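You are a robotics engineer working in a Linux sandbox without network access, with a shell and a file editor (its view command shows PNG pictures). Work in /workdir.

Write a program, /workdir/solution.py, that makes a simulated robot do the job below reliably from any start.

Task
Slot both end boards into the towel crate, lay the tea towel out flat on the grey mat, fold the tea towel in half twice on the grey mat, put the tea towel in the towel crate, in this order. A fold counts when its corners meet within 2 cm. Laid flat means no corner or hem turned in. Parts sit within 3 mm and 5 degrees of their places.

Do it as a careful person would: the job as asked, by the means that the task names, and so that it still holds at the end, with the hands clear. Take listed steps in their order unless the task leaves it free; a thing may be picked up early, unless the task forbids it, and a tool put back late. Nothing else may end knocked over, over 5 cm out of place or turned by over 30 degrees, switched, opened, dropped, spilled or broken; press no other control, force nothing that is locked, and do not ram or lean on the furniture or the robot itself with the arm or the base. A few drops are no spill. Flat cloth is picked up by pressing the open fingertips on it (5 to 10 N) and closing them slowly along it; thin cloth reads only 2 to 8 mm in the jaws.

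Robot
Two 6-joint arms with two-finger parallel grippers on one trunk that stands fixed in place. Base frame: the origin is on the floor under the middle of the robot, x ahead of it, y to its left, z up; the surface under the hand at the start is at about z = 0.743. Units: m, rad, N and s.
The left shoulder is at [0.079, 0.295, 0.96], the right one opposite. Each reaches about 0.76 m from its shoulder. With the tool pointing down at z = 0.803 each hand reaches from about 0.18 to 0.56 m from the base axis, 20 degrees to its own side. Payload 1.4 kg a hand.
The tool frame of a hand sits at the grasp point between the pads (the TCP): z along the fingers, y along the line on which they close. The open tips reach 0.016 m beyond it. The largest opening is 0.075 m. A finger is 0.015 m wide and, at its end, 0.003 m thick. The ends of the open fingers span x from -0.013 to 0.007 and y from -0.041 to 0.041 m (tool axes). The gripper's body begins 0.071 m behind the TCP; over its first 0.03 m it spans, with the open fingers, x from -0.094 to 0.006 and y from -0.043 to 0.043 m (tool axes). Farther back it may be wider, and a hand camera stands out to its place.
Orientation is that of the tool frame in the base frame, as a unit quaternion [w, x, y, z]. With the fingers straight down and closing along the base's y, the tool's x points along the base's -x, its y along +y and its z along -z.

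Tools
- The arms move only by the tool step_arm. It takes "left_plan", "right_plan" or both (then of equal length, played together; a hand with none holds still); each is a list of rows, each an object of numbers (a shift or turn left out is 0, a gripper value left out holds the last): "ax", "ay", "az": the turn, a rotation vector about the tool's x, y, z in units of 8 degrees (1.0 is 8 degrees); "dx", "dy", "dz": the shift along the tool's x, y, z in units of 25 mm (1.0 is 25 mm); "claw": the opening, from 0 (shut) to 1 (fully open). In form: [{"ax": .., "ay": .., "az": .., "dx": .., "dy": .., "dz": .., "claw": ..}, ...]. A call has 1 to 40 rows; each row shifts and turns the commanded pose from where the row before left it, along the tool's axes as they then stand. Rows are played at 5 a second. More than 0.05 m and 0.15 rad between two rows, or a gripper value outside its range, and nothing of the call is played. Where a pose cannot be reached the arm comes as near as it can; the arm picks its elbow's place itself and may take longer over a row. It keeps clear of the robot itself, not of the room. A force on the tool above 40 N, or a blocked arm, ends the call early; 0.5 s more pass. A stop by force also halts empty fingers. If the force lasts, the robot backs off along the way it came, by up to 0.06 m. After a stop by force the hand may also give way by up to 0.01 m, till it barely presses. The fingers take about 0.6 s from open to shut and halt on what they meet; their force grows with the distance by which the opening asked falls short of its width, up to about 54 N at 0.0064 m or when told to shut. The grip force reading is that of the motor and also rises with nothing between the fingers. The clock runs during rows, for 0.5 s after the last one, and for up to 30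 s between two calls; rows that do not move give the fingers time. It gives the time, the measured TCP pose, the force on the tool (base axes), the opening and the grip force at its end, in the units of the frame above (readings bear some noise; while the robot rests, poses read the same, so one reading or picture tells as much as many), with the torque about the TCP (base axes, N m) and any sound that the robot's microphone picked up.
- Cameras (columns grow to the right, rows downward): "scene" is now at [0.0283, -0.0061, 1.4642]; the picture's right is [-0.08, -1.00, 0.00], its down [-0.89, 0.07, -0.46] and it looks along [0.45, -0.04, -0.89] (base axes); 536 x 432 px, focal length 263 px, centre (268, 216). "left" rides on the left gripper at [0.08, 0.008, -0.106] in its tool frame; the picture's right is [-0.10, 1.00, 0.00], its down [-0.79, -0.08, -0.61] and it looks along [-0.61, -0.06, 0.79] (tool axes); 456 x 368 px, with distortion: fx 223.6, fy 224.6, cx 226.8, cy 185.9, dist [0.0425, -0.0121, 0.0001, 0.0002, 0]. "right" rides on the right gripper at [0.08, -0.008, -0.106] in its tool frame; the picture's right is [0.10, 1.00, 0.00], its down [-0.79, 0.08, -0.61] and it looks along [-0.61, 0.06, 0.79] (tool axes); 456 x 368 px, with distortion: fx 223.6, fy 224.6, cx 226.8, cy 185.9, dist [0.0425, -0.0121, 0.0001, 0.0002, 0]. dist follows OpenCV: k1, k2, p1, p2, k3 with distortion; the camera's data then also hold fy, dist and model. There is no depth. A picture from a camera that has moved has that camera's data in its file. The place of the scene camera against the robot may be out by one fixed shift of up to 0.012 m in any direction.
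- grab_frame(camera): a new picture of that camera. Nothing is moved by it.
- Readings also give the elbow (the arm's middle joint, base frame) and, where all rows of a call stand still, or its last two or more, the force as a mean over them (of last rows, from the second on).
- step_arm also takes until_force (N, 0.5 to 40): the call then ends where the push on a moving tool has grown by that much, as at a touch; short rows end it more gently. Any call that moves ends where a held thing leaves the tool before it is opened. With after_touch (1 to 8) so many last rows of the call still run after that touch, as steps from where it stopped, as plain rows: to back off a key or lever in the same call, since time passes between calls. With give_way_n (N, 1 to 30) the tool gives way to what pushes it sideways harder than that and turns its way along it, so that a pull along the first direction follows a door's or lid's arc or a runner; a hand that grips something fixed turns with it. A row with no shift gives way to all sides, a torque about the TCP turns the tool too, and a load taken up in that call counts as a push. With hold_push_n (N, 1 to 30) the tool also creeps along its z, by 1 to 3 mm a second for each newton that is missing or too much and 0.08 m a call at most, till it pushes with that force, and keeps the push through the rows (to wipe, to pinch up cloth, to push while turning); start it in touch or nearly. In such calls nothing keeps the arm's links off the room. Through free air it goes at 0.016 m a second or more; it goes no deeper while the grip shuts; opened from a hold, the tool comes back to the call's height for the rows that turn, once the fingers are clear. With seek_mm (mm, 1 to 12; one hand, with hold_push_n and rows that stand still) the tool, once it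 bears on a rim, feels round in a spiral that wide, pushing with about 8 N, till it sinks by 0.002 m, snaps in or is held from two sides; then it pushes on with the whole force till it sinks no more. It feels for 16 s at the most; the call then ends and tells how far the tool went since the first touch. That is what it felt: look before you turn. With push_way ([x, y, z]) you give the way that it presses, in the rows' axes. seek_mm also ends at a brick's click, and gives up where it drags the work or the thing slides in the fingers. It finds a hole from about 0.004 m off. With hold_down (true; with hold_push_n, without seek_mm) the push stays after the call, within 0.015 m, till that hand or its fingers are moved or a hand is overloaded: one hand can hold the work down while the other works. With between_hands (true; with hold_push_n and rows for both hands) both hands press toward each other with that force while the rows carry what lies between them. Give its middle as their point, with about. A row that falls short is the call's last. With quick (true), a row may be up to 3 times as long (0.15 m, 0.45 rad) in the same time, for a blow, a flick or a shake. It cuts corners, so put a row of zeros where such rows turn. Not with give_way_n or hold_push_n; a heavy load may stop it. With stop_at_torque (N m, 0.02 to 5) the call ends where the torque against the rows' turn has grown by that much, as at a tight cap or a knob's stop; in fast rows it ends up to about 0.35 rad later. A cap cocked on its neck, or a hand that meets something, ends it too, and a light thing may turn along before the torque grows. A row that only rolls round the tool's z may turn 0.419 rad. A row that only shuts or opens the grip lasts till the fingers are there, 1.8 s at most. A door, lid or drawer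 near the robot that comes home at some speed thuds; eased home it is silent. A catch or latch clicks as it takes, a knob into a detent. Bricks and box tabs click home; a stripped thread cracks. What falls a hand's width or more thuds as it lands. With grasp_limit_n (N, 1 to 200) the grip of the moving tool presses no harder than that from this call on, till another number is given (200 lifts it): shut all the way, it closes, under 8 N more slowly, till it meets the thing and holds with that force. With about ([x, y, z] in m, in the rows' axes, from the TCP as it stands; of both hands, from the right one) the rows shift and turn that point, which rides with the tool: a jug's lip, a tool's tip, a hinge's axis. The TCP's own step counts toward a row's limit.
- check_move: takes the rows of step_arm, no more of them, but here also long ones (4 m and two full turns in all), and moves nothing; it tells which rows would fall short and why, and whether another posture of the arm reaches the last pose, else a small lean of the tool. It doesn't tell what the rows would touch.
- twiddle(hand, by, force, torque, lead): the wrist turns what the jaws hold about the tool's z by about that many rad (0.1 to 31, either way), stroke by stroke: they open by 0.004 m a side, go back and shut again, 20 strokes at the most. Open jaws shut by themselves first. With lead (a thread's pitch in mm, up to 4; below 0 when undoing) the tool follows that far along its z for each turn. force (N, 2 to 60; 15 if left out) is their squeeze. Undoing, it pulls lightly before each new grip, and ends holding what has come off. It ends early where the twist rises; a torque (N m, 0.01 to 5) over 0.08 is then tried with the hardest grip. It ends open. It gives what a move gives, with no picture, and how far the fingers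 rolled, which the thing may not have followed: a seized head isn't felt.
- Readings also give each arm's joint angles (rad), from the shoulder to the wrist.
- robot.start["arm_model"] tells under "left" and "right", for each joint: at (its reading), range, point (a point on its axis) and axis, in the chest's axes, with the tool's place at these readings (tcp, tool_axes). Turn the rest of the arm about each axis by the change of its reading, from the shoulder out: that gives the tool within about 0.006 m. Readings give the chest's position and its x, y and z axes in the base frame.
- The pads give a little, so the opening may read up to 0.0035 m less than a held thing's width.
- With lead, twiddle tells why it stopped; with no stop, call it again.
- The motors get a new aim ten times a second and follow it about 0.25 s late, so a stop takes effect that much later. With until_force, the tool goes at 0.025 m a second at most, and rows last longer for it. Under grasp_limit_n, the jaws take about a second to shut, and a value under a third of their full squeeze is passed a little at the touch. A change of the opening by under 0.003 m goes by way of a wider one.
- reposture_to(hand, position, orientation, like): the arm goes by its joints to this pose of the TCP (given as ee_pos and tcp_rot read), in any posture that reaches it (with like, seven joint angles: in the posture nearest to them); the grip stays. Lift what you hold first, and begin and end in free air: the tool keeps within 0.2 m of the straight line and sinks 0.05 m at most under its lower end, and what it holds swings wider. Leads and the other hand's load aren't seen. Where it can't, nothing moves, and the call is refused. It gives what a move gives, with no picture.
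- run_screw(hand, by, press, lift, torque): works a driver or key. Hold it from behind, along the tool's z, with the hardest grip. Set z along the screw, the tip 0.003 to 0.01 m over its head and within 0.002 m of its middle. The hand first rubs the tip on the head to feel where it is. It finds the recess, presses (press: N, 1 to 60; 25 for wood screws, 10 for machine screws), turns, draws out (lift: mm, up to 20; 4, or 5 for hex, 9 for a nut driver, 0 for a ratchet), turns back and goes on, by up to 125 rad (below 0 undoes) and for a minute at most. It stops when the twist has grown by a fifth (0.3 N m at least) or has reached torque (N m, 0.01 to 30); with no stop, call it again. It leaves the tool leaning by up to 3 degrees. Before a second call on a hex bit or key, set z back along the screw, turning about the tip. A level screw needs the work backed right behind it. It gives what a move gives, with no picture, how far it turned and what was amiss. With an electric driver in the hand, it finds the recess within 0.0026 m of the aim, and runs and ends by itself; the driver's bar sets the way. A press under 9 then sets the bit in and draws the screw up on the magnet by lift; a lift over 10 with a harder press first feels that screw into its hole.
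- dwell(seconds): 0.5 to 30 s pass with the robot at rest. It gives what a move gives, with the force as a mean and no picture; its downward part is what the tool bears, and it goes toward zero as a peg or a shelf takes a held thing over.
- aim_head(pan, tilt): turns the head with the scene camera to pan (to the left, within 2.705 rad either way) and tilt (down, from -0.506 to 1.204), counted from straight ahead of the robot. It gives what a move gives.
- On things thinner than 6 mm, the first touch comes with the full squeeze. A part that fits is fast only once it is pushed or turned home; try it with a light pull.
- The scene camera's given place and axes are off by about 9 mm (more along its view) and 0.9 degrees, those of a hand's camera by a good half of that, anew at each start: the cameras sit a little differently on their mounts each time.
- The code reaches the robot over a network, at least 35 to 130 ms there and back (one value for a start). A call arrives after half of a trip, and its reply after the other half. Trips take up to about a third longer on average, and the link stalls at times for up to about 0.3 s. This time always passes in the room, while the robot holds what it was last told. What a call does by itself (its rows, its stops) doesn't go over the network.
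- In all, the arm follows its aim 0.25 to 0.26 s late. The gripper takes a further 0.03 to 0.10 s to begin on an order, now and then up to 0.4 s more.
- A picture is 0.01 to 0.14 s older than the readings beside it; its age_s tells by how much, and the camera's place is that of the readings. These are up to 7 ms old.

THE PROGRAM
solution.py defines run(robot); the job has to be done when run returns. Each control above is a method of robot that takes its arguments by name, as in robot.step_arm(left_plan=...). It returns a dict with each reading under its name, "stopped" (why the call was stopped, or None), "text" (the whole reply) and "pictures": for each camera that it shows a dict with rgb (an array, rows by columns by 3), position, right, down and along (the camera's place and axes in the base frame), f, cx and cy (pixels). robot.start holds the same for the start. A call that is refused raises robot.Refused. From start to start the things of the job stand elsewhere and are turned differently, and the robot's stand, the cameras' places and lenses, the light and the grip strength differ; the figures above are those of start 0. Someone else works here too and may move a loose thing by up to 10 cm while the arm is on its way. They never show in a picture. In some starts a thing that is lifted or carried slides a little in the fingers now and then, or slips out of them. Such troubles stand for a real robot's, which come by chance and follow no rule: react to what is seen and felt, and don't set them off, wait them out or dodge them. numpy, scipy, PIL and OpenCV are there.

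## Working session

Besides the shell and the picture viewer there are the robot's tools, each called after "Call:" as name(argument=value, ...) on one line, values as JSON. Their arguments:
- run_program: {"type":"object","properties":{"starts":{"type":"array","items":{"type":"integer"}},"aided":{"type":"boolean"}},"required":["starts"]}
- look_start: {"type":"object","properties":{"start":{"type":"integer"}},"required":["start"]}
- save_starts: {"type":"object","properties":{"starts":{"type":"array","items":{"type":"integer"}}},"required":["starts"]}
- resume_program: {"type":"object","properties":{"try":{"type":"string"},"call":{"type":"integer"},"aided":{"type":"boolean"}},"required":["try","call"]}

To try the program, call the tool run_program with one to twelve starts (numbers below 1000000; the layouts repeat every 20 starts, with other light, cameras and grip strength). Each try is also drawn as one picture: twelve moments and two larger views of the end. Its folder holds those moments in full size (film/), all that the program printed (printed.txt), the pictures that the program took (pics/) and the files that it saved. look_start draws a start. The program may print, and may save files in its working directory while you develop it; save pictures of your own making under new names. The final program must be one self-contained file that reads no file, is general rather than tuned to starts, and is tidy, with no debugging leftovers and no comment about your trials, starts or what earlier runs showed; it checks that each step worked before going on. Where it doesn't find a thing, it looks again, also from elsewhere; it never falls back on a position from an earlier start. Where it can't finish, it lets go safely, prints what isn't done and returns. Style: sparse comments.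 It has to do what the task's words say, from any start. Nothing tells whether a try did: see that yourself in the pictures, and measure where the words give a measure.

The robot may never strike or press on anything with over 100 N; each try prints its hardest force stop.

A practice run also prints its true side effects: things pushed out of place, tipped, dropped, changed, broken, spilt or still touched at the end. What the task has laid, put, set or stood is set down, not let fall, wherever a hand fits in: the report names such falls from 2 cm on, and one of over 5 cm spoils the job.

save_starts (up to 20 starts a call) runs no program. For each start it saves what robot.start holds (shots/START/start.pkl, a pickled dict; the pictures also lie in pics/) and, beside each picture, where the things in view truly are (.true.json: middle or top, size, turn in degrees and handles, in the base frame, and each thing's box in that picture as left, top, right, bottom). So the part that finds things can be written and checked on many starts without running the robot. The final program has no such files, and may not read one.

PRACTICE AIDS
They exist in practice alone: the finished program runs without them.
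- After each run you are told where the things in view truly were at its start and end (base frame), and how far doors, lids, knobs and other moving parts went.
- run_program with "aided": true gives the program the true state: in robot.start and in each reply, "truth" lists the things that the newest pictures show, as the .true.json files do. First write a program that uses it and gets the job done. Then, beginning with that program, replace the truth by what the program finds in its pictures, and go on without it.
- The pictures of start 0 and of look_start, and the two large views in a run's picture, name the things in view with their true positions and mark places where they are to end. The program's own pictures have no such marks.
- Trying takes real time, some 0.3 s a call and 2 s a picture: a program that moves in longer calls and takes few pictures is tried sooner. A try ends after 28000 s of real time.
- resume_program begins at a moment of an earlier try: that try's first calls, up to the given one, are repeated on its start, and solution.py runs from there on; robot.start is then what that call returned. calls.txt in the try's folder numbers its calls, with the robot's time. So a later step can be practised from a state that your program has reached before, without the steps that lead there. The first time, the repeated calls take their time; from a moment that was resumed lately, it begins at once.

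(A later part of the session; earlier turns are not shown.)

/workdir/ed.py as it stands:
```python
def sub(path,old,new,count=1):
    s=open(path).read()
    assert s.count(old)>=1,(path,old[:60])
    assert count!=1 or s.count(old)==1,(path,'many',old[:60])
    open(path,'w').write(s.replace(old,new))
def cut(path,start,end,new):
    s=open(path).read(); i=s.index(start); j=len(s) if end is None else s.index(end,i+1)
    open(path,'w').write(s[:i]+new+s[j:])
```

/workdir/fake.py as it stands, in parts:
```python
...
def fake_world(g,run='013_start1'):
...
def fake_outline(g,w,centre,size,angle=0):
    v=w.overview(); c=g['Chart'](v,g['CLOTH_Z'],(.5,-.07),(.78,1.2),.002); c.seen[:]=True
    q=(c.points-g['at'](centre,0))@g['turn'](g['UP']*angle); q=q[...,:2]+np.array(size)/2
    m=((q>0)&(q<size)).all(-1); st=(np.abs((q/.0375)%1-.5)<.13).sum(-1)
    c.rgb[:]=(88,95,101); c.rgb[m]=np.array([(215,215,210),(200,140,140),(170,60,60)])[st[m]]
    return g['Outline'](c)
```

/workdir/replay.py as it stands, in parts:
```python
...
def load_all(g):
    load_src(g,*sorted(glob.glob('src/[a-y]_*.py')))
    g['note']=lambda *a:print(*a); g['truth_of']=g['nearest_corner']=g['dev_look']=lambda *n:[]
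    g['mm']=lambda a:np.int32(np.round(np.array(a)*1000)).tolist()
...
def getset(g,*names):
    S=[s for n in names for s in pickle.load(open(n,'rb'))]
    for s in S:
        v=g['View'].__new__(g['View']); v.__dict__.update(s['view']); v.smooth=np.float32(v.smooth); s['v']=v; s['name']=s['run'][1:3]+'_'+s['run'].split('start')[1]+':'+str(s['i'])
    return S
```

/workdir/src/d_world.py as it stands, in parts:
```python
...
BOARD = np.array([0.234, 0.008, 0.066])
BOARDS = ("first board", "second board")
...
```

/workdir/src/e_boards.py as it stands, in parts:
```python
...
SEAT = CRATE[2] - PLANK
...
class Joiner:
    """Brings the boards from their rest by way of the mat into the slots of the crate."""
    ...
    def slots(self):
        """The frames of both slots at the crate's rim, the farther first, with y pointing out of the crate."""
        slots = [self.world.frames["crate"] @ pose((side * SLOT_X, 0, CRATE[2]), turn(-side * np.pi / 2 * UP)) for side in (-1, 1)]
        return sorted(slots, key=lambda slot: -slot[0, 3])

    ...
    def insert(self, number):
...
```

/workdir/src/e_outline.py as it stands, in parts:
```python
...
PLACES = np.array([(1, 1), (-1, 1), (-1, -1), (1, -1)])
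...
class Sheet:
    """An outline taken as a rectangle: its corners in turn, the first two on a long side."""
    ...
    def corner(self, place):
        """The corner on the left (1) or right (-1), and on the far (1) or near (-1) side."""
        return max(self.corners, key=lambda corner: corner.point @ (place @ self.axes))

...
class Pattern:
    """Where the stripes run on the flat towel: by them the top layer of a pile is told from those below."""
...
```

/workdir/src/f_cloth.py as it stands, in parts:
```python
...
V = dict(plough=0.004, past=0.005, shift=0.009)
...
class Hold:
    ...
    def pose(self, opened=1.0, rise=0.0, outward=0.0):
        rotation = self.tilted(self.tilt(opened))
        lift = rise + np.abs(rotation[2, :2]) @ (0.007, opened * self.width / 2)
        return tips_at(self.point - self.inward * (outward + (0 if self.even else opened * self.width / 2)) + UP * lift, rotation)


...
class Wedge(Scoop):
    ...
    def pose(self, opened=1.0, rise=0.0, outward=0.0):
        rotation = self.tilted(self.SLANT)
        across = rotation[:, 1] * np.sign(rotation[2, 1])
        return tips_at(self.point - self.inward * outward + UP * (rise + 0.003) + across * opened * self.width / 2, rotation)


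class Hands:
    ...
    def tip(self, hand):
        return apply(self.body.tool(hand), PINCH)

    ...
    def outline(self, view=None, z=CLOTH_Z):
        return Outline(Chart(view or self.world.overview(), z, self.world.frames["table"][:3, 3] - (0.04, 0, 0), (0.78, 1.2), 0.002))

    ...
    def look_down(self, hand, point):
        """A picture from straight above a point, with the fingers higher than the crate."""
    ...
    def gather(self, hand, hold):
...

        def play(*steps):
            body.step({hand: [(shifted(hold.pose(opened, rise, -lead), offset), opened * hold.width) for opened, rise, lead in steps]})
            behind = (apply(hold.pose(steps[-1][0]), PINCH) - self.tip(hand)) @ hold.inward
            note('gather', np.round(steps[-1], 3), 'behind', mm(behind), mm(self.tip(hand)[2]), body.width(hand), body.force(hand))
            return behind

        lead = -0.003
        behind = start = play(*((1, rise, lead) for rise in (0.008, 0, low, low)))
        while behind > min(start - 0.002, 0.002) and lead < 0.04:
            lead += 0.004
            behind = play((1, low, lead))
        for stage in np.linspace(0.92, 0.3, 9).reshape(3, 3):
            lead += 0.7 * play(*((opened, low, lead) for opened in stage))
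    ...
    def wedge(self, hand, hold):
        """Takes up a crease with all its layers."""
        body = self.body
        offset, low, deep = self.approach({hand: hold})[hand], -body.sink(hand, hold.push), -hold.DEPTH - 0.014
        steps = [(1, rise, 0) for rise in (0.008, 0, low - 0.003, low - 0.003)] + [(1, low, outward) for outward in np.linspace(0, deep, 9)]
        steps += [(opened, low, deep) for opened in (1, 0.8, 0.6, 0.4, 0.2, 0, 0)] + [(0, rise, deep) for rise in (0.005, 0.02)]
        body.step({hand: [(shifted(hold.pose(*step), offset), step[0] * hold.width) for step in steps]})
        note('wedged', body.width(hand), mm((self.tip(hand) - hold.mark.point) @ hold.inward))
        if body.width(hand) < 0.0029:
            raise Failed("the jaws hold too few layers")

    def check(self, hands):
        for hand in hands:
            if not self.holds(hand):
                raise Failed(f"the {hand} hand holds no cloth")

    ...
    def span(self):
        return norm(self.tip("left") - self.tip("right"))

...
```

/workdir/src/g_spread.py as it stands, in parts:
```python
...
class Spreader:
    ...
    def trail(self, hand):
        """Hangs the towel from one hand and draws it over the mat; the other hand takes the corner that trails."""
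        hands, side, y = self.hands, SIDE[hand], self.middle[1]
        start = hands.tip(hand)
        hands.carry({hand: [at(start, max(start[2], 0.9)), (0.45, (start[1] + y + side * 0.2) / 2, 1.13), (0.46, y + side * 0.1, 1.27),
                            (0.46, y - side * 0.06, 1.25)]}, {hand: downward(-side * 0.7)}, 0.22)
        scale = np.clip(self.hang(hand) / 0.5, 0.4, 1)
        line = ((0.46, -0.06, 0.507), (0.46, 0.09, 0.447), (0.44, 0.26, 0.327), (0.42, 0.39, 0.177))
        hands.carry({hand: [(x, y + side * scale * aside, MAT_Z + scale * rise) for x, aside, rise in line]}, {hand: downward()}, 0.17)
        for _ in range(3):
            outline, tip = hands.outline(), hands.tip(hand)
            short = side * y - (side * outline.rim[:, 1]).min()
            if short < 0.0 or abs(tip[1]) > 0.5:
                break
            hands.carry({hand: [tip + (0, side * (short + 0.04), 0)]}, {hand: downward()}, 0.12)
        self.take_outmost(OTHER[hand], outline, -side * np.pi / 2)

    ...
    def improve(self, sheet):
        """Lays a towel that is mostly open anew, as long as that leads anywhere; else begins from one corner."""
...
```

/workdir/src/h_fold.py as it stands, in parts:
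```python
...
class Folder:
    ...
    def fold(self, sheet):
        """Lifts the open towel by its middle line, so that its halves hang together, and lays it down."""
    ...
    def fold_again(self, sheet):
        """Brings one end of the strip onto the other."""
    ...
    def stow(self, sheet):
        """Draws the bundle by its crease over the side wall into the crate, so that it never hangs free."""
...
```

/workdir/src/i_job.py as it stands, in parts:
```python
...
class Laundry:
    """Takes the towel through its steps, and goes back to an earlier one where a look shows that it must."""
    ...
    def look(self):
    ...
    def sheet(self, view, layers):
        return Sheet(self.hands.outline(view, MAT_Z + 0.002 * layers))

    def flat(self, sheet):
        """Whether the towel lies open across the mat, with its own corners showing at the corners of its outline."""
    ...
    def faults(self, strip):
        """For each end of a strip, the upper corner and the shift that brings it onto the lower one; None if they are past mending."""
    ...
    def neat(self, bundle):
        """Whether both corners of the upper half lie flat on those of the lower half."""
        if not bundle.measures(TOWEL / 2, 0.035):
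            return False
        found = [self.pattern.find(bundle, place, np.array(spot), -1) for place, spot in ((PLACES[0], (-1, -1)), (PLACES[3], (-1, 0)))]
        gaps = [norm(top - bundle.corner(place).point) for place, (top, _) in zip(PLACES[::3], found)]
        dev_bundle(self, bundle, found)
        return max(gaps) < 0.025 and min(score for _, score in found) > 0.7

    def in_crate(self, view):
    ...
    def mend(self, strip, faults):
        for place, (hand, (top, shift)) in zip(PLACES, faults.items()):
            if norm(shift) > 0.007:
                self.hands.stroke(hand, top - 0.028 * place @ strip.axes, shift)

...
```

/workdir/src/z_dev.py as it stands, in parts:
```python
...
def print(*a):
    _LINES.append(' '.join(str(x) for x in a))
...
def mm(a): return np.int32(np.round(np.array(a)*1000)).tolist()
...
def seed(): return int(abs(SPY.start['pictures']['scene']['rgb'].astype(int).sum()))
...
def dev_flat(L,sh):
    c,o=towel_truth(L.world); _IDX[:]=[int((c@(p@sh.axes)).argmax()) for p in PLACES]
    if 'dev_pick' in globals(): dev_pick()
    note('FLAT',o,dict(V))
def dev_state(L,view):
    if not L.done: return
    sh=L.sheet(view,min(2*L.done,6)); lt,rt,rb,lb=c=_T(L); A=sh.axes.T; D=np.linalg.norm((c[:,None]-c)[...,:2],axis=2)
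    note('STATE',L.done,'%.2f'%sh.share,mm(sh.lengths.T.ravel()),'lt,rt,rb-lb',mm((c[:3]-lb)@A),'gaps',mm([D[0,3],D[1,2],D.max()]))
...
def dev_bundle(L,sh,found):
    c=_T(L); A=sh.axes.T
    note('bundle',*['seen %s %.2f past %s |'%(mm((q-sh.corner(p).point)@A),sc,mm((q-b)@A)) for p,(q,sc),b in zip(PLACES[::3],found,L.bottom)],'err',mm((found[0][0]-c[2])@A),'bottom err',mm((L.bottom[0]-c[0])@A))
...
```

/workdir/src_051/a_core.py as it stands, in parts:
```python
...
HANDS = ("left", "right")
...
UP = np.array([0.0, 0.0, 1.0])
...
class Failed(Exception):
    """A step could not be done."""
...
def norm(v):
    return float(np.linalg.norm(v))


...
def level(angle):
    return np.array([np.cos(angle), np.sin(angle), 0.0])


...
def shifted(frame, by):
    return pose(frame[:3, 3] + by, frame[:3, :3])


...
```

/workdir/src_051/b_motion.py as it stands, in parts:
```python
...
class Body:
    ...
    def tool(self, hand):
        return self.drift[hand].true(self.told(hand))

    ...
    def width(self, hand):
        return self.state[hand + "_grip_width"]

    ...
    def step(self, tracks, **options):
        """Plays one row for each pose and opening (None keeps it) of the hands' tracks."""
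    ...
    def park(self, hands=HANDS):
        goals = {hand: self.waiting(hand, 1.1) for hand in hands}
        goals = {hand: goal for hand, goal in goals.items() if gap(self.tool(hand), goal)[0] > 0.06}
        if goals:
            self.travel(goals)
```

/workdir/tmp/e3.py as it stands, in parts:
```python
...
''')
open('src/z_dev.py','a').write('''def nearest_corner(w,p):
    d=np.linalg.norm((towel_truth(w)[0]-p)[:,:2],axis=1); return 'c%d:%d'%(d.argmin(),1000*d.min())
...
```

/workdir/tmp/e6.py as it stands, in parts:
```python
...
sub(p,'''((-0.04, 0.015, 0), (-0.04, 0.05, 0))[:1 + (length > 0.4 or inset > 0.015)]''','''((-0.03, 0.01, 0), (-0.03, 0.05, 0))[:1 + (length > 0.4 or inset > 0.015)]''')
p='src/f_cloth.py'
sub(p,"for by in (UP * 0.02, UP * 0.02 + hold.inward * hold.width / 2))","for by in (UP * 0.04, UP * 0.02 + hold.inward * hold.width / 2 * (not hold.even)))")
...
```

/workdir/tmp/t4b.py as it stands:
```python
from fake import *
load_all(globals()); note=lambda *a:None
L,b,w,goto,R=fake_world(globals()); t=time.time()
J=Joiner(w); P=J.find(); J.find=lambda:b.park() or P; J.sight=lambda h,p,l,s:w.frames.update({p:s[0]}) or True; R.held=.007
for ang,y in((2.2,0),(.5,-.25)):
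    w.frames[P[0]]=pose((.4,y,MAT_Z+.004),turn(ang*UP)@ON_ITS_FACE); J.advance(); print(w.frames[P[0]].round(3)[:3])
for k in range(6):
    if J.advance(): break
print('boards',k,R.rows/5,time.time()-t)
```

```bash
cd /workdir && cat > tmp/e.py <<'E'
from ed import *
F='src/f_cloth.py'
cut(F,"        steps = [(1, rise, 0) for rise in (0.008, 0, low - 0.003","    def check(",'''
        def play(*steps):
            body.step({hand: [(shifted(hold.pose(*step), offset), step[0] * hold.width) for step in steps]})

        play(*((1, rise, 0) for rise in (0.008, 0, low - 0.003, low - 0.003)), *((1, low, outward) for outward in np.linspace(0, deep, 9)),
             *((opened, low, deep) for opened in (1, 0.8, 0.6, 0.4, 0.2, 0, 0)), (0, 0.005, deep), (0, 0.02, deep))
        note('wedged', body.width(hand), mm((self.tip(hand) - hold.mark.point) @ hold.inward))
        if body.width(hand) < 0.0029:
            play((0, 0.003, deep), *((0.6, 0.003, outward) for outward in np.linspace(deep, 0.01, 7)), (0.6, 0.03, 0.01))
            raise Failed("the jaws hold too few layers")

''')
E
python3 -c "import sys;sys.path.insert(0,'.');exec(open('tmp/e.py').read())"
cat > tmp/t71.py <<'E'
from replay import *
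load_all(globals())
S=getset(globals(),sys.argv[1]); z=open('src/z_dev.py').read(); exec(z[z.index('DEV_END'):]); mm=lambda a:np.int32(np.round(np.array(a)*1000)).tolist()
class W:
    frames={'mat':pose((.445,-.07,.74)),'table':pose((.53,-.07,.74))}; within=lambda *a:True; body=None
L=Laundry(W(),None); out=[]
note=lambda *a:out.append(' '.join(map(str,a)).replace(', ',','))
for n,s in enumerate(S):
    towel_truth=lambda w:(s['c'],s['open']); out.clear(); v=s['v']
    nxt=S[n+1]['tag'] if n+1<len(S) and S[n+1]['run']==s['run'] else ''
    if s['tag'] in('look','start'):
        if s['open']<.92: continue
        sh=L.sheet(v,1); r=L.flat(sh)
        if nxt=='FOLD1': L.pattern=Pattern(sh); dev_flat(L,sh); out.pop()
    elif s['tag'] in('FOLD1','FIX1'):
        sh=L.sheet(v,2); r=L.faults(sh)
        if r: L.bottom=[r['left'][0],sh.corner(PLACES[3]).point]
        r=bool(r)
    elif s['tag']=='FOLD2':
        L.done=2; dev_state(L,v); r=L.neat(L.sheet(v,4))
    else: continue
    print(s['name'],r,*out)
E
./py tmp/t71.py tmp/set43.pkl
```

```text
43_11:218 False look 1.00 0.95 [0.9,0.8,0.0,0.5] [438,429,304,306] dent 29
43_11:236 False look 1.03 0.98 [0.6,0.8,0.9,0.5] [437,438,321,316] dent 17
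43_11:255 True strip true [-1,18] est [-1,15] seen [-3,17] 0.96 B 162 | true [5,31] est [4,0] seen [4,-3] 0.95 B 160 |
43_11:276 True strip true [1,4] est [0,7] seen [0,9] 0.97 B 152 | true [5,2] est [2,4] seen [2,6] 0.97 B 157 |
43_11:293 False STATE 2 0.26 [209,228,161,146] lt,rt,rb-lb [[0,-4],[4,-2],[2,-1]] gaps [4,2,5] bundle seen [-6,-5] 0.94 past [-1,4] | seen [-5,2] 0.69 past [-6,4] | err [-3,-2] bottom err [0,-4]
43_14:251 False look 0.96 0.92 [0.7,0.8,0.8,0.9] [418,445,253,318] dent 50
43_14:261 False look 1.01 0.96 [0.8,0.9,0.8,0.9] [435,442,292,321] dent 41
43_14:280 True strip true [-1,29] est [0,19] seen [-1,21] 0.97 B 170 | true [4,7] est [0,4] seen [-1,6] 0.96 B 161 |
43_14:301 True strip true [1,17] est [1,18] seen [1,20] 0.96 B 162 | true [7,3] est [0,1] seen [-1,3] 0.94 B 158 |
43_14:317 True STATE 2 0.28 [207,222,182,161] lt,rt,rb-lb [[1,-17],[12,-12],[9,-4]] gaps [17,9,17] bundle seen [4,-9] 0.96 past [15,9] | seen [6,6] 0.91 past [6,4] | err [4,-4] bottom err [-2,1]
43_17:202 False look 1.01 0.97 [0.7,0.0,0.6,0.7] [410,443,285,311] dent 29
43_17:241 True look 1.02 0.96 [0.9,0.9,0.6,0.7] [435,439,303,305] dent 11 corners [(7,0.9),(9,0.97),(7,0.96),(2,0.97)]
43_17:259 True strip true [11,1] est [16,1] seen [16,3] 0.96 B 164 | true [-30,4] est [-10,3] seen [1,5] 0.93 B 163 |
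43_17:280 True strip true [6,-1] est [5,5] seen [5,7] 0.97 B 164 | true [-7,-18] est [5,20] seen [5,22] 0.91 B 162 |
43_17:295 False STATE 2 0.28 [223,220,175,160] lt,rt,rb-lb [[-4,0],[-26,-11],[-47,-26]] gaps [4,25,53] bundle seen [-48,1] 0.97 past [-42,6] | seen [-19,15] 0.88 past [-19,14] | err [-2,31] bottom err [-2,-2]
43_17:381 False look 1.02 0.96 [0.7,0.6,0.4,0.4] [424,420,299,315] dent 10 corners [(1,0.93),(17,0.94),(26,0.94),(6,0.96)]
43_17:398 True strip true [4,17] est [1,0] seen [1,-8] 0.89 B 159 | true [-11,15] est [2,0] seen [2,-6] 0.87 B 168 |
43_17:417 True strip true [4,6] est [4,9] seen [6,11] 0.97 B 156 | true [10,10] est [11,4] seen [11,6] 0.97 B 162 |
43_17:433 False STATE 2 0.29 [231,264,170,156] lt,rt,rb-lb [[-2,-8],[-31,-16],[-174,-68]] gaps [8,152,187]
43_19:369 False look 0.97 0.93 [0.9,0.5,0.5,0.9] [425,439,291,319] dent 36
43_19:387 True strip true [-5,29] est [0,22] seen [-7,24] 0.97 B 164 | true [5,19] est [0,14] seen [-1,16] 0.94 B 156 |
43_19:408 True strip true [2,8] est [1,6] seen [1,8] 0.97 B 158 | true [5,4] est [2,2] seen [2,4] 0.95 B 158 |
43_19:425 False STATE 2 0.25 [215,215,156,158] lt,rt,rb-lb [[0,-8],[-1,-26],[-15,-26]] gaps [8,14,30] bundle seen [-4,-20] 0.95 past [-4,-15] | seen [-24,11] 0.83 past [-25,10] | err [8,2] bottom err [-2,-1]
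43_2:240 True look 1.04 0.99 [0.7,0.2,0.6,0.7] [433,443,314,313] dent 7 corners [(1,0.97),(5,0.98),(3,0.92),(7,0.96)]
43_2:258 True look 1.02 0.97 [0.8,0.6,0.7,0.7] [437,442,295,317] dent 11 corners [(4,0.97),(2,0.96),(8,0.95),(5,0.96)]
43_2:276 True strip true [0,32] est [0,30] seen [0,32] 0.97 B 174 | true [-2,31] est [0,28] seen [-6,30] 0.98 B 177 |
43_2:297 True strip true [5,9] est [5,5] seen [5,7] 0.97 B 159 | true [6,1] est [3,0] seen [3,0] 0.98 B 164 |
43_2:314 True STATE 2 0.28 [218,235,174,144] lt,rt,rb-lb [[-1,-9],[35,0],[37,-3]] gaps [9,4,39] bundle seen [0,-6] 0.92 past [44,-3] | seen [1,-8] 0.87 past [34,7] | err [1,-3] bottom err [-5,6]
43_3:305 True look 1.04 0.98 [0.6,0.5,0.7,0.8] [435,433,321,322] dent 5 corners [(3,0.96),(6,0.94),(6,0.97),(7,0.96)]
43_3:322 True strip true [3,-2] est [3,0] seen [3,1] 0.96 B 160 | true [-3,-2] est [3,4] seen [3,6] 0.98 B 164 |
43_3:335 True strip true [3,-2] est [3,0] seen [3,2] 0.96 B 161 | true [2,-3] est [2,2] seen [2,4] 0.97 B 166 |
43_3:352 True STATE 2 0.28 [217,229,168,151] lt,rt,rb-lb [[-3,4],[12,-3],[7,-5]] gaps [5,5,16] bundle seen [-5,-6] 0.95 past [12,-8] | seen [-2,-4] 0.96 past [2,-3] | err [2,-2] bottom err [0,-3]
43_5:192 True look 1.04 0.98 [0.6,0.8,0.8,0.7] [431,445,314,319] dent 7 corners [(6,0.97),(4,0.96),(9,0.96),(5,0.97)]
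43_5:211 True strip true [4,27] est [3,31] seen [3,33] 0.95 B 177 | true [-2,32] est [0,29] seen [-7,31] 0.96 B 176 |
43_5:232 True strip true [3,2] est [5,5] seen [5,7] 0.97 B 160 | true [5,2] est [3,2] seen [3,4] 0.96 B 161 |
43_5:247 True STATE 2 0.27 [215,221,174,140] lt,rt,rb-lb [[9,-5],[23,-2],[24,-2]] gaps [11,1,25] bundle seen [2,1] 0.86 past [28,8] | seen [2,-3] 0.90 past [21,15] | err [-2,6] bottom err [-15,1]
43_5:391 False look 0.99 0.94 [0.6,0.9,1.0,0.0] [421,435,313,296] dent 18
43_6:326 False look 0.97 0.92 [0.0,0.0,0.9,0.9] [402,441,283,300] dent 42
43_8:258 False look 0.98 0.93 [0.7,0.9,0.4,0.8] [427,444,283,314] dent 49
43_8:269 False look 1.00 0.95 [0.8,0.9,0.5,0.8] [436,441,299,314] dent 34
43_8:286 True strip true [14,-5] est [13,0] seen [13,1] 0.96 B 165 | true [-11,33] est [-10,32] seen [-11,34] 0.87 B 166 |
43_8:365 True look 1.03 0.97 [0.5,0.6,0.7,0.6] [428,442,304,313] dent 13 corners [(6,0.97),(3,0.96),(7,0.93),(7,0.91)]
43_8:383 True strip true [-24,18] est [0,0] seen [-6,-7] 0.87 B 168 | true [7,-4] est [3,3] seen [3,5] 0.97 B 161 |
43_8:405 True strip true [-7,1] est [2,9] seen [2,11] 0.86 B 161 | true [3,-1] est [1,2] seen [1,4] 0.98 B 160 |
43_8:421 True STATE 2 0.26 [206,228,164,154] lt,rt,rb-lb [[18,-3],[39,6],[38,7]] gaps [18,1,39] bundle seen [2,-6] 0.91 past [36,1] | seen [-9,0] 0.78 past [-7,-3] | err [3,-3] bottom err [-12,6]
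43_9:189 True look 1.05 1.0 [0.9,0.5,0.7,0.9] [431,440,317,323] dent 6 corners [(5,0.96),(7,0.93),(5,0.96),(8,0.97)]
43_9:213 True strip true [10,20] est [11,20] seen [11,22] 0.96 B 162 | true [-7,31] est [-8,24] seen [-8,26] 0.93 B 171 |
43_9:233 True strip true [9,20] est [9,23] seen [9,25] 0.96 B 162 | true [3,15] est [-6,16] seen [0,18] 0.97 B 162 |
43_9:250 True STATE 2 0.28 [203,226,187,157] lt,rt,rb-lb [[-6,-20],[27,-12],[26,-4]] gaps [21,8,36] bundle seen [2,-5] 0.96 past [37,12] | seen [-13,-9] 0.93 past [-8,-11] | err [0,-3] bottom err [-4,1]
34_1:2 True look 1.03 1.0 [0.5,0.9,0.9,0.8] [432,438,308,311] dent 6 corners [(3,0.96),(3,0.95),(6,0.96),(6,0.97)]
34_1:18 True strip true [12,7] est [2,0] seen [2,2] 0.87 B 133 | true [0,-6] est [0,1] seen [0,3] 0.97 B 159 |
34_1:49 True STATE 2 0.24 [211,211,147,160] lt,rt,rb-lb [[-12,-8],[4,9],[-1,5]] gaps [14,6,23] bundle seen [4,-13] 0.96 past [7,3] | seen [1,-2] 0.87 past [11,3] | err [7,-2] bottom err [10,8]
35_1:2 True look 1.03 1.0 [0.5,0.9,0.9,0.8] [432,438,308,311] dent 6 corners [(3,0.96),(3,0.95),(6,0.96),(6,0.97)]
35_1:17 False
35_1:31 False STATE 2 0.25 [194,233,145,143] lt,rt,rb-lb [[5,30],[-4,34],[19,-10]] gaps [30,50,50] bundle seen [-24,-18] 0.96 past [2,206] | seen [3,33] 0.93 past [78,248] | err [-14,20] bottom err [-2,-226]
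36_1:2 True look 1.03 1.0 [0.5,0.9,0.9,0.8] [432,438,308,311] dent 6 corners [(3,0.96),(3,0.95),(6,0.96),(6,0.97)]
36_1:28 False strip true [-17,37] est [0,7] seen [-5,9] 0.97 B 173 | true [-4,19] est [0,1] seen [-1,3] 0.97 B 161 |
36_1:49 True STATE 2 0.29 [197,221,165,181] lt,rt,rb-lb [[15,-37],[-10,-15],[28,3]] gaps [40,42,42] bundle seen [-3,-10] 0.86 past [46,265] | seen [-3,17] 0.90 past [105,234] | err [2,1] bottom err [-31,-225]
37_1:2 True look 1.03 1.0 [0.5,0.9,0.9,0.8] [432,438,308,311] dent 6 corners [(3,0.96),(3,0.95),(6,0.96),(6,0.97)]
37_1:26 True strip true [5,-2] est [5,0] seen [5,-2] 0.97 B 157 | true [-5,12] est [-2,10] seen [-1,12] 0.96 B 160 |
37_1:44 False STATE 2 0.26 [203,224,158,144] lt,rt,rb-lb [[-8,4],[7,-2],[-15,8]] gaps [9,25,25] bundle seen [-18,3] 0.97 past [-9,-3] | seen [-9,26] 0.95 past [-11,27] | err [3,-5] bottom err [5,2]
38_1:2 True look 1.03 1.0 [0.5,0.9,0.9,0.8] [432,438,308,311] dent 6 corners [(3,0.96),(3,0.95),(6,0.96),(6,0.97)]
38_1:26 True strip true [8,-4] est [7,0] seen [7,-2] 0.96 B 156 | true [-9,12] est [-4,3] seen [-1,5] 0.95 B 158 |
38_1:44 True STATE 2 0.27 [215,232,174,122] lt,rt,rb-lb [[-17,4],[27,-7],[7,2]] gaps [18,22,46] bundle seen [-17,6] 0.96 past [8,-8] | seen [-5,11] 0.92 past [1,28] | err [1,-5] bottom err [17,0]
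39_1:2 True look 1.03 1.0 [0.5,0.9,0.9,0.8] [432,438,308,311] dent 6 corners [(3,0.96),(3,0.95),(6,0.96),(6,0.97)]
39_1:27 True strip true [0,11] est [0,7] seen [0,9] 0.96 B 159 | true [-2,-7] est [1,0] seen [1,2] 0.97 B 161 |
39_1:50 True STATE 2 0.26 [211,218,160,144] lt,rt,rb-lb [[3,-11],[5,4],[-6,-3]] gaps [11,13,15] bundle seen [-4,-9] 0.89 past [0,3] | seen [2,-8] 0.89 past [1,3] | err [6,-4] bottom err [-4,1]
41_1:2 True look 1.03 1.0 [0.5,0.9,0.9,0.8] [432,438,308,311] dent 6 corners [(3,0.96),(3,0.95),(6,0.96),(6,0.97)]
41_1:19 True strip true [9,1] est [8,0] seen [8,0] 0.97 B 157 | true [-10,12] est [-5,2] seen [-3,4] 0.93 B 158 |
41_1:42 True strip true [6,-1] est [4,0] seen [4,0] 0.97 B 158 | true [-1,1] est [-1,0] seen [-1,2] 0.93 B 157 |
41_1:58 False STATE 2 0.25 [201,225,173,152] lt,rt,rb-lb [[-6,1],[6,-3],[-11,0]] gaps [6,17,17] bundle seen [-18,-6] 0.97 past [-7,-7] | seen [-10,26] 0.96 past [-12,28] | err [-1,-4] bottom err [2,2]
42_1:2 True look 1.03 1.0 [0.5,0.9,0.9,0.8] [432,438,308,311] dent 6 corners [(3,0.96),(3,0.95),(6,0.96),(6,0.97)]
42_1:20 True strip true [1,9] est [1,6] seen [1,8] 0.96 B 157 | true [-1,-8] est [0,0] seen [-1,1] 0.96 B 161 |
42_1:43 True strip true [2,3] est [0,0] seen [-1,0] 0.97 B 158 | true [0,-4] est [0,0] seen [0,2] 0.96 B 160 |
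42_1:59 False STATE 2 0.26 [211,222,163,155] lt,rt,rb-lb [[-2,0],[-2,1],[-18,-5]] gaps [2,17,18] bundle seen [-18,-12] 0.97 past [-17,-11] | seen [-47,-4] 0.95 past [-48,-1] | err [-1,-6] bottom err [1,0]
```

```bash
cd /workdir && cat > tmp/e.py <<'E'
from ed import *
I='src/i_job.py'
sub(I,'''        gaps = [norm(top - bundle.corner(place).point) for place, (top, _) in zip(PLACES[::3], found)]
        dev_bundle(self, bundle, found)
        return max(gaps) < 0.025 and min(score for _, score in found) > 0.7
''','''        below = np.array([[bundle.corner(place).point for place in PLACES[::3]], *[self.bottom] * (self.done == 2)])
        gaps = np.linalg.norm((below - [top for top, _ in found])[..., :2], axis=-1)
        dev_bundle(self, bundle, found)
        return (gaps < (0.017, 0.02)).all() and min(score for _, score in found) > 0.68
''')
E
python3 -c "import sys;sys.path.insert(0,'.');exec(open('tmp/e.py').read())"
cat > tmp/x10.py <<'E'

_RNG=[]
def dev_pick():
    if not _RNG: _RNG.append(np.random.default_rng(seed()))
    pick=lambda *a:float(_RNG[0].choice(a))
    V.update(plough=pick(.003,.006),shift=pick(.006,.010))
E
cat > tmp/t4.py <<'E'
from fake import *
load_all(globals()); note=lambda *a:print('   ',*a) if a[0] in('goal','relay','hang','crate') else None
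towel_truth=lambda w:(np.zeros((4,3)),0)
for run in sys.argv[1:]:
  L,b,w,goto,R=fake_world(globals(),run); t=time.time(); m=w.frames['mat'][:3,3]; print('=====',run,m)
  J=Joiner(w)
  for p,s in zip(BOARDS,J.slots()): w.frames[p]=shifted(s,UP*(BOARD[2]/2-SEAT))
  La=Laundry(w,J); H,S,F=La.hands,La.spreader,La.folder; H.aim=lambda *a:None; H.tauten=lambda *a:H.span() if a else .38
  fo=lambda c,*a:fake_outline(globals(),w,m[:2]+c,*a)
  H.close_up=lambda *a:fo((0,.5),(.1,.1))
  def tr(name,f):
    print(name); b.park()
    try: return f()
    except Failed as e: print('   FAILED',e)
  La.look(); o=H.outline()
  for k in (.1,.6):
    Q=[fo((k,0),(.3,.1)),fo((0,.22),(.1,.3),.5),fo((0,.1),(.1,.3),.5),fo((-.02,.02),(.22,.3))]; H.outline=lambda *a:Q.pop(0)
    tr('open',lambda:S.improve(Sheet(o)))
  sh=Sheet(fo((.02,.01),(.3,.44)))
  for k in range(3): tr('relay',lambda:S.improve(sh))
  tr('1',lambda:F.fold(sh)); c=np.array((-.045,-.005)); a=.33
  s2=Sheet(fo(c,(.15,.44),a))
  tr('mend',lambda:La.mend(s2,{h:(s2.corner(p).point,.01*p@s2.axes) for h,p in zip(HANDS,PLACES)}))
  tr('2',lambda:F.fold_again(s2))
  s3=Sheet(fo(c+level(a+np.pi/2)[:2]*.11,(.15,.22),a))
  tr('stow',lambda:F.stow(s3)); R.held=.004; tr('stow',lambda:F.stow(s3))
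  tr('down',lambda:H.look_down('right',w.frames['crate'][:3,3]+(0,.04,0))); print(H.tip('right'),b.tool('right')@w.mount['right'])
  print(R.rows/5,time.time()-t)
E
./py tmp/t4.py 040_start12 2>&1 | tail -50; ./py tmp/t4b.py 040_start12 2>&1 | tail -8; ./mkall tmp/x10.py
```

```text
===== 040_start12 [ 0.4635 -0.0705  0.74  ]
    crate 185 0.8809523809523809 0.0014417292743828945
open
    hang 0.5901723518480011 [1250, 1250, 1250, 1250]
open
    hang 0.10815452818713256 [1250, 1250, 1250, 1250]
  arms close travel approach pinch 0.0
  arms close approach pinch take_outmost 0.0
  arms close take_outmost trail open_up 0.005
relay
    relay False
  tight pinch relay right [ 0.59  -0.264  0.734] [ 0.395  0.235 -0.004]
  tight pinch relay right [ 0.59  -0.264  0.734] [ 0.395  0.235 -0.004]
relay
    relay True
relay
    relay False
  tight pinch relay right [ 0.59  -0.264  0.734] [ 0.395  0.235 -0.004]
  tight pinch relay right [ 0.59  -0.264  0.734] [ 0.395  0.235 -0.004]
1
mend
2
stow
   FAILED the jaws hold too few layers
stow
    crate 137 0.8353658536585366 0.0014544543992817559
down
[ 0.4298 -0.4455  0.8363] [[ 0.9916  0.1101  0.0674  0.4231]
 [ 0.123  -0.9642 -0.235  -0.426 ]
 [ 0.0391  0.2414 -0.9696  0.983 ]
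 [ 0.      0.      0.      1.    ]]
313.8 14.882490634918213
[[-0.589 -0.808 -0.     0.367]
 [ 0.808 -0.589 -0.     0.018]
 [-0.    -0.     1.     0.77 ]]
[[-0.589 -0.808  0.     0.367]
 [ 0.808 -0.589 -0.     0.018]
 [ 0.    -0.     1.     0.77 ]]
boards 5 308.8 5.129530191421509
```

```bash
cd /workdir && sed -i 's|self.hang(hand) / 0.5, 0.4, 1|self.hang(hand) / 0.5, 0.6, 1|' src/g_spread.py && ./mkall tmp/x10.py
```

```text
(no output)
```

Call:
run_program(starts=[100,101,102,103,104,105,106,107,108,109,110,111], aided=true)

```text
start 100: the program ran to its end; ended at 1056 s after 501 calls; force stops 0; side effects: none; picture: runs/052_start100/film.png
truly, at the start (base frame, m): end board middle [0.254, 0.306, 0.778], turned -67.0 degrees; end board middle [0.3, 0.326, 0.778], turned -67.0 degrees; tea towel middle [0.498, 0.309, 0.759], its own corners [[0.451, 0.386, 0.741], [0.403, 0.274, 0.741], [0.595, 0.3, 0.741], [0.554, 0.376, 0.741]], 24% lying open; grey mat top [0.445, -0.07, 0.743], turned -90.0 degrees; towel crate top [0.405, -0.465, 0.748], turned -90.0 degrees; board rest middle [0.277, 0.316, 0.75], turned -67.0 degrees
truly, at the end (base frame, m): end board middle [0.239, -0.464, 0.781], turned 90.0 degrees; end board middle [0.57, -0.466, 0.781], turned -90.0 degrees; tea towel middle [0.411, -0.044, 0.748], its own corners [[0.546, 0.179, 0.752], [0.321, 0.112, 0.758], [0.322, -0.239, 0.753], [0.529, -0.23, 0.744]], 80% lying open; grey mat top [0.445, -0.07, 0.743], turned -90.0 degrees; towel crate top [0.405, -0.465, 0.748], turned -90.0 degrees; towel crate middle [0.405, -0.465, 0.77], turned -90.0 degrees; board rest middle [0.275, 0.316, 0.75], turned -66.0 degrees
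Not done: lay the towel out flat; fold it once; fold it twice; put it in the crate
! END 1056 spread 474 seated [True, True]
wall 2262 cpu 82

start 101: the program ran to its end; ended at 1014 s after 497 calls; force stops 0; side effects: none; picture: runs/052_start101/film.png
truly, at the start (base frame, m): end board middle [0.223, 0.329, 0.778], turned -82.0 degrees; end board middle [0.273, 0.336, 0.778], turned -82.0 degrees; tea towel middle [0.498, 0.309, 0.759], its own corners [[0.451, 0.386, 0.741], [0.403, 0.274, 0.741], [0.595, 0.3, 0.741], [0.554, 0.376, 0.741]], 24% lying open; grey mat top [0.445, -0.07, 0.743], turned -90.0 degrees; towel crate top [0.405, -0.465, 0.748], turned -90.0 degrees; board rest middle [0.248, 0.332, 0.75], turned -82.0 degrees; towel crate middle [0.405, -0.465, 0.77], turned -90.0 degrees
truly, at the end (base frame, m): end board middle [0.24, -0.464, 0.781], turned 90.0 degrees; end board middle [0.57, -0.465, 0.781], turned -90.0 degrees; tea towel middle [0.389, -0.082, 0.746], its own corners [[0.372, 0.149, 0.744], [0.376, 0.145, 0.746], [0.541, -0.259, 0.749], [0.53, -0.254, 0.745]], 51% lying open; grey mat top [0.445, -0.07, 0.743], turned -90.0 degrees; towel crate top [0.405, -0.465, 0.748], turned -90.0 degrees; board rest middle [0.246, 0.332, 0.75], turned -83.0 degrees; towel crate middle [0.405, -0.465, 0.77], turned -90.0 degrees
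Not done: fold it once; fold it twice; put it in the crate
! END 1014 spread 442 seated [True, True]
wall 2108 cpu 76

start 102: the program ran to its end; ended at 1034 s after 462 calls; force stops 0; side effects: none; picture: runs/052_start102/film.png
truly, at the start (base frame, m): end board middle [0.265, 0.355, 0.778], turned -102.0 degrees; end board middle [0.314, 0.344, 0.778], turned -102.0 degrees; tea towel middle [0.498, 0.309, 0.759], its own corners [[0.451, 0.386, 0.741], [0.403, 0.274, 0.741], [0.595, 0.3, 0.741], [0.554, 0.376, 0.741]], 24% lying open; grey mat top [0.445, -0.07, 0.743], turned -90.0 degrees; towel crate top [0.405, -0.465, 0.748], turned -90.0 degrees; board rest middle [0.29, 0.35, 0.75], turned -102.0 degrees; towel crate middle [0.405, -0.465, 0.77], turned -90.0 degrees
truly, at the end (base frame, m): end board middle [0.24, -0.464, 0.781], turned 90.0 degrees; end board middle [0.57, -0.466, 0.781], turned -90.0 degrees; tea towel middle [0.384, -0.079, 0.746], its own corners [[0.52, -0.266, 0.744], [0.461, -0.241, 0.746], [0.362, 0.147, 0.744], [0.399, 0.15, 0.744]], 53% lying open; grey mat top [0.445, -0.07, 0.743], turned -90.0 degrees; towel crate top [0.405, -0.465, 0.748], turned -90.0 degrees; board rest middle [0.286, 0.35, 0.75], turned -102.0 degrees; towel crate middle [0.405, -0.465, 0.77], turned -90.0 degrees
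Not done: fold it once; fold it twice; put it in the crate
! END 1033 spread 442 seated [True, True]
wall 2133 cpu 81

start 103: the program ran to its end; ended at 1048 s after 517 calls; force stops 0; side effects: none; picture: runs/052_start103/film.png
truly, at the start (base frame, m): end board middle [0.29, 0.353, 0.778], turned -81.0 degrees; end board middle [0.339, 0.36, 0.778], turned -81.0 degrees; tea towel middle [0.498, 0.309, 0.759], its own corners [[0.451, 0.386, 0.741], [0.403, 0.274, 0.741], [0.595, 0.3, 0.741], [0.554, 0.376, 0.741]], 24% lying open; grey mat top [0.445, -0.07, 0.743], turned -90.0 degrees; towel crate top [0.405, -0.465, 0.748], turned -90.0 degrees; board rest middle [0.315, 0.357, 0.75], turned -81.0 degrees
truly, at the end (base frame, m): end board middle [0.24, -0.465, 0.781], turned 90.0 degrees; end board middle [0.57, -0.466, 0.781], turned -90.0 degrees; tea towel middle [0.417, -0.072, 0.746], its own corners [[0.328, 0.15, 0.744], [0.559, 0.121, 0.77], [0.543, -0.303, 0.748], [0.326, -0.266, 0.746]], 82% lying open; grey mat top [0.445, -0.07, 0.743], turned -90.0 degrees; towel crate top [0.405, -0.465, 0.748], turned -90.0 degrees; board rest middle [0.314, 0.356, 0.75], turned -80.0 degrees; towel crate middle [0.405, -0.465, 0.77], turned -90.0 degrees
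Not done: lay the towel out flat; fold it once; fold it twice; put it in the crate
! END 1048 spread 501 seated [True, True]
wall 2285 cpu 82

start 104: the program ran to its end; ended at 477 s after 246 calls; force stops 0; side effects: none; picture: runs/052_start104/film.png
truly, at the start (base frame, m): end board middle [0.297, 0.355, 0.778], turned -92.0 degrees; end board middle [0.347, 0.353, 0.778], turned -92.0 degrees; tea towel middle [0.498, 0.309, 0.759], its own corners [[0.451, 0.386, 0.741], [0.403, 0.274, 0.741], [0.595, 0.3, 0.741], [0.554, 0.376, 0.741]], 24% lying open; grey mat top [0.445, -0.07, 0.743], turned -90.0 degrees; towel crate top [0.405, -0.465, 0.748], turned -90.0 degrees; board rest middle [0.322, 0.354, 0.75], turned -92.0 degrees; towel crate middle [0.405, -0.465, 0.77], turned -90.0 degrees
truly, at the end (base frame, m): end board middle [0.239, -0.464, 0.781], turned 90.0 degrees; end board middle [0.57, -0.465, 0.781], turned -90.0 degrees; tea towel middle [0.404, -0.475, 0.753], its own corners [[0.469, -0.36, 0.762], [0.474, -0.377, 0.76], [0.462, -0.359, 0.749], [0.474, -0.365, 0.75]], 26% lying open; grey mat top [0.445, -0.07, 0.743], turned -90.0 degrees; towel crate top [0.405, -0.465, 0.748], turned -90.0 degrees; towel crate middle [0.405, -0.465, 0.77], turned -90.0 degrees; board rest middle [0.322, 0.354, 0.75], turned -92.0 degrees
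Done.
! END 477 spread 22 seated [True, True]
wall 1031 cpu 42

start 105: the program ran to its end; ended at 1027 s after 524 calls; force stops 0; side effects: none; picture: runs/052_start105/film.png
truly, at the start (base frame, m): end board middle [0.237, 0.328, 0.778], turned -96.0 degrees; end board middle [0.287, 0.323, 0.778], turned -96.0 degrees; tea towel middle [0.498, 0.309, 0.759], its own corners [[0.451, 0.386, 0.741], [0.403, 0.274, 0.741], [0.595, 0.3, 0.741], [0.554, 0.376, 0.741]], 24% lying open; grey mat top [0.445, -0.07, 0.743], turned -90.0 degrees; towel crate top [0.405, -0.465, 0.748], turned -90.0 degrees; board rest middle [0.262, 0.326, 0.75], turned -96.0 degrees
truly, at the end (base frame, m): end board middle [0.239, -0.464, 0.781], turned 90.0 degrees; end board middle [0.57, -0.466, 0.781], turned -90.0 degrees; tea towel middle [0.46, -0.067, 0.745], its own corners [[0.296, 0.13, 0.744], [0.595, 0.157, 0.747], [0.626, -0.272, 0.744], [0.331, -0.278, 0.766]], 96% lying open; grey mat top [0.445, -0.07, 0.743], turned -90.0 degrees; towel crate top [0.405, -0.465, 0.748], turned -90.0 degrees; towel crate middle [0.405, -0.465, 0.77], turned -90.0 degrees; board rest middle [0.259, 0.326, 0.75], turned -96.0 degrees
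Not done: lay the towel out flat; fold it once; fold it twice; put it in the crate
! END 1026 spread 520 seated [True, True]
wall 2199 cpu 73

start 106: the program ran to its end; ended at 1020 s after 518 calls; force stops 0; side effects: none; picture: runs/052_start106/film.png
truly, at the start (base frame, m): end board middle [0.275, 0.32, 0.778], turned -83.0 degrees; end board middle [0.324, 0.327, 0.778], turned -83.0 degrees; tea towel middle [0.498, 0.309, 0.759], its own corners [[0.451, 0.386, 0.741], [0.403, 0.274, 0.741], [0.595, 0.3, 0.741], [0.554, 0.376, 0.741]], 24% lying open; grey mat top [0.445, -0.07, 0.743], turned -90.0 degrees; towel crate top [0.405, -0.465, 0.748], turned -90.0 degrees; board rest middle [0.3, 0.324, 0.75], turned -83.0 degrees; towel crate middle [0.405, -0.465, 0.77], turned -90.0 degrees
truly, at the end (base frame, m): end board middle [0.24, -0.465, 0.781], turned 90.0 degrees; end board middle [0.57, -0.466, 0.781], turned -90.0 degrees; tea towel middle [0.371, -0.015, 0.753], its own corners [[0.294, -0.228, 0.744], [0.412, -0.004, 0.753], [0.512, 0.077, 0.759], [0.31, 0.121, 0.745]], 33% lying open; grey mat top [0.445, -0.07, 0.743], turned -90.0 degrees; towel crate top [0.405, -0.465, 0.748], turned -90.0 degrees; towel crate middle [0.405, -0.465, 0.77], turned -90.0 degrees; board rest middle [0.298, 0.324, 0.75], turned -81.0 degrees
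Not done: lay the towel out flat; fold it once; fold it twice; put it in the crate
! END 1020 spread 375 seated [True, True]
wall 2113 cpu 77

start 107: the program ran to its end; ended at 1017 s after 493 calls; force stops 0; side effects: none; picture: runs/052_start107/film.png
truly, at the start (base frame, m): end board middle [0.298, 0.356, 0.778], turned -84.0 degrees; end board middle [0.348, 0.361, 0.778], turned -84.0 degrees; tea towel middle [0.498, 0.309, 0.759], its own corners [[0.451, 0.386, 0.741], [0.403, 0.274, 0.741], [0.595, 0.3, 0.741], [0.554, 0.376, 0.741]], 24% lying open; grey mat top [0.445, -0.07, 0.743], turned -90.0 degrees; towel crate top [0.405, -0.465, 0.748], turned -90.0 degrees; board rest middle [0.323, 0.358, 0.75], turned -84.0 degrees
truly, at the end (base frame, m): end board middle [0.24, -0.465, 0.781], turned 90.0 degrees; end board middle [0.57, -0.466, 0.781], turned -90.0 degrees; tea towel middle [0.397, -0.061, 0.751], its own corners [[0.522, -0.208, 0.744], [0.319, -0.244, 0.744], [0.342, 0.125, 0.744], [0.456, 0.115, 0.744]], 56% lying open; grey mat top [0.445, -0.07, 0.743], turned -90.0 degrees; towel crate top [0.405, -0.465, 0.748], turned -90.0 degrees; towel crate middle [0.405, -0.465, 0.77], turned -90.0 degrees; board rest middle [0.322, 0.358, 0.75], turned -84.0 degrees
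Not done: lay the towel out flat; fold it once; fold it twice; put it in the crate
! END 1017 spread 384 seated [True, True]
wall 2147 cpu 87

start 108: the program ran to its end; ended at 1037 s after 535 calls; force stops 0; side effects: none; picture: runs/052_start108/film.png
truly, at the start (base frame, m): end board middle [0.242, 0.327, 0.778], turned -81.0 degrees; end board middle [0.292, 0.335, 0.778], turned -81.0 degrees; tea towel middle [0.498, 0.309, 0.759], its own corners [[0.451, 0.386, 0.741], [0.403, 0.274, 0.741], [0.595, 0.3, 0.741], [0.554, 0.376, 0.741]], 24% lying open; grey mat top [0.445, -0.07, 0.743], turned -90.0 degrees; board rest middle [0.267, 0.331, 0.75], turned -81.0 degrees; towel crate middle [0.405, -0.465, 0.77], turned -90.0 degrees
truly, at the end (base frame, m): end board middle [0.235, -0.456, 0.781], turned 89.0 degrees; end board middle [0.565, -0.464, 0.781], turned -91.0 degrees; tea towel middle [0.446, -0.055, 0.745], its own corners [[0.611, 0.159, 0.746], [0.299, 0.162, 0.744], [0.288, -0.268, 0.745], [0.598, -0.269, 0.744]], 98% lying open; grey mat top [0.445, -0.07, 0.743], turned -90.0 degrees; towel crate top [0.4, -0.46, 0.748], turned -91.0 degrees; towel crate middle [0.4, -0.46, 0.77], turned -91.0 degrees; board rest middle [0.263, 0.33, 0.75], turned -82.0 degrees
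Not done: lay the towel out flat; fold it once; fold it twice; put it in the crate
! END 1037 spread 535 seated [True, True]
wall 2157 cpu 84

start 109: the program ran to its end; ended at 1019 s after 494 calls; force stops 0; side effects: none; picture: runs/052_start109/film.png
truly, at the start (base frame, m): end board middle [0.255, 0.318, 0.778], turned -82.0 degrees; end board middle [0.305, 0.325, 0.778], turned -82.0 degrees; tea towel middle [0.498, 0.309, 0.759], its own corners [[0.451, 0.386, 0.741], [0.403, 0.274, 0.741], [0.595, 0.3, 0.741], [0.554, 0.376, 0.741]], 24% lying open; grey mat top [0.445, -0.07, 0.743], turned -90.0 degrees; towel crate top [0.405, -0.465, 0.748], turned -90.0 degrees; board rest middle [0.28, 0.322, 0.75], turned -82.0 degrees
truly, at the end (base frame, m): end board middle [0.239, -0.464, 0.781], turned 90.0 degrees; end board middle [0.57, -0.466, 0.781], turned -90.0 degrees; tea towel middle [0.442, -0.059, 0.746], its own corners [[0.296, -0.279, 0.747], [0.604, -0.26, 0.745], [0.549, 0.145, 0.744], [0.295, 0.146, 0.753]], 91% lying open; grey mat top [0.445, -0.07, 0.743], turned -90.0 degrees; towel crate top [0.405, -0.465, 0.748], turned -90.0 degrees; towel crate middle [0.405, -0.465, 0.77], turned -90.0 degrees; board rest middle [0.279, 0.321, 0.75], turned -82.0 degrees
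Not done: lay the towel out flat; fold it once; fold it twice; put it in the crate
! END 1019 spread 510 seated [True, True]
wall 1982 cpu 68

start 110: the program ran to its end; ended at 855 s after 428 calls; force stops 0; side effects: none; picture: runs/052_start110/film.png
truly, at the start (base frame, m): end board middle [0.281, 0.323, 0.778], turned -82.0 degrees; end board middle [0.33, 0.33, 0.778], turned -82.0 degrees; tea towel middle [0.498, 0.309, 0.759], its own corners [[0.451, 0.386, 0.741], [0.403, 0.274, 0.741], [0.595, 0.3, 0.741], [0.554, 0.376, 0.741]], 24% lying open; grey mat top [0.445, -0.07, 0.743], turned -90.0 degrees; towel crate top [0.405, -0.465, 0.748], turned -90.0 degrees; board rest middle [0.305, 0.326, 0.75], turned -82.0 degrees
truly, at the end (base frame, m): end board middle [0.24, -0.465, 0.781], turned 90.0 degrees; end board middle [0.57, -0.465, 0.781], turned -90.0 degrees; tea towel middle [0.406, -0.477, 0.753], its own corners [[0.478, -0.426, 0.758], [0.473, -0.418, 0.772], [0.478, -0.376, 0.752], [0.467, -0.37, 0.754]], 24% lying open; grey mat top [0.445, -0.07, 0.743], turned -90.0 degrees; towel crate top [0.405, -0.465, 0.748], turned -90.0 degrees; towel crate middle [0.405, -0.465, 0.77], turned -90.0 degrees; board rest middle [0.304, 0.326, 0.75], turned -81.0 degrees
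Done.
! END 855 spread 57 seated [True, True]
wall 1863 cpu 69

start 111: the program ran to its end; ended at 1022 s after 514 calls; force stops 0; side effects: none; picture: runs/052_start111/film.png
truly, at the start (base frame, m): end board middle [0.248, 0.348, 0.778], turned -80.0 degrees; end board middle [0.298, 0.357, 0.778], turned -80.0 degrees; tea towel middle [0.498, 0.309, 0.759], its own corners [[0.451, 0.386, 0.741], [0.403, 0.274, 0.741], [0.595, 0.3, 0.741], [0.554, 0.376, 0.741]], 24% lying open; grey mat top [0.445, -0.07, 0.743], turned -90.0 degrees; towel crate top [0.405, -0.465, 0.748], turned -90.0 degrees; board rest middle [0.273, 0.352, 0.75], turned -80.0 degrees
truly, at the end (base frame, m): end board middle [0.24, -0.464, 0.781], turned -90.0 degrees; end board middle [0.57, -0.466, 0.781], turned -90.0 degrees; tea towel middle [0.383, -0.078, 0.746], its own corners [[0.533, -0.257, 0.746], [0.529, -0.249, 0.744], [0.355, 0.151, 0.745], [0.375, 0.149, 0.747]], 51% lying open; grey mat top [0.445, -0.07, 0.743], turned -90.0 degrees; towel crate top [0.405, -0.465, 0.748], turned -90.0 degrees; board rest middle [0.271, 0.352, 0.75], turned -79.0 degrees; towel crate middle [0.405, -0.465, 0.77], turned -90.0 degrees
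Not done: fold it once; fold it twice; put it in the crate
! END 1022 spread 445 seated [True, True]
wall 2104 cpu 82
```

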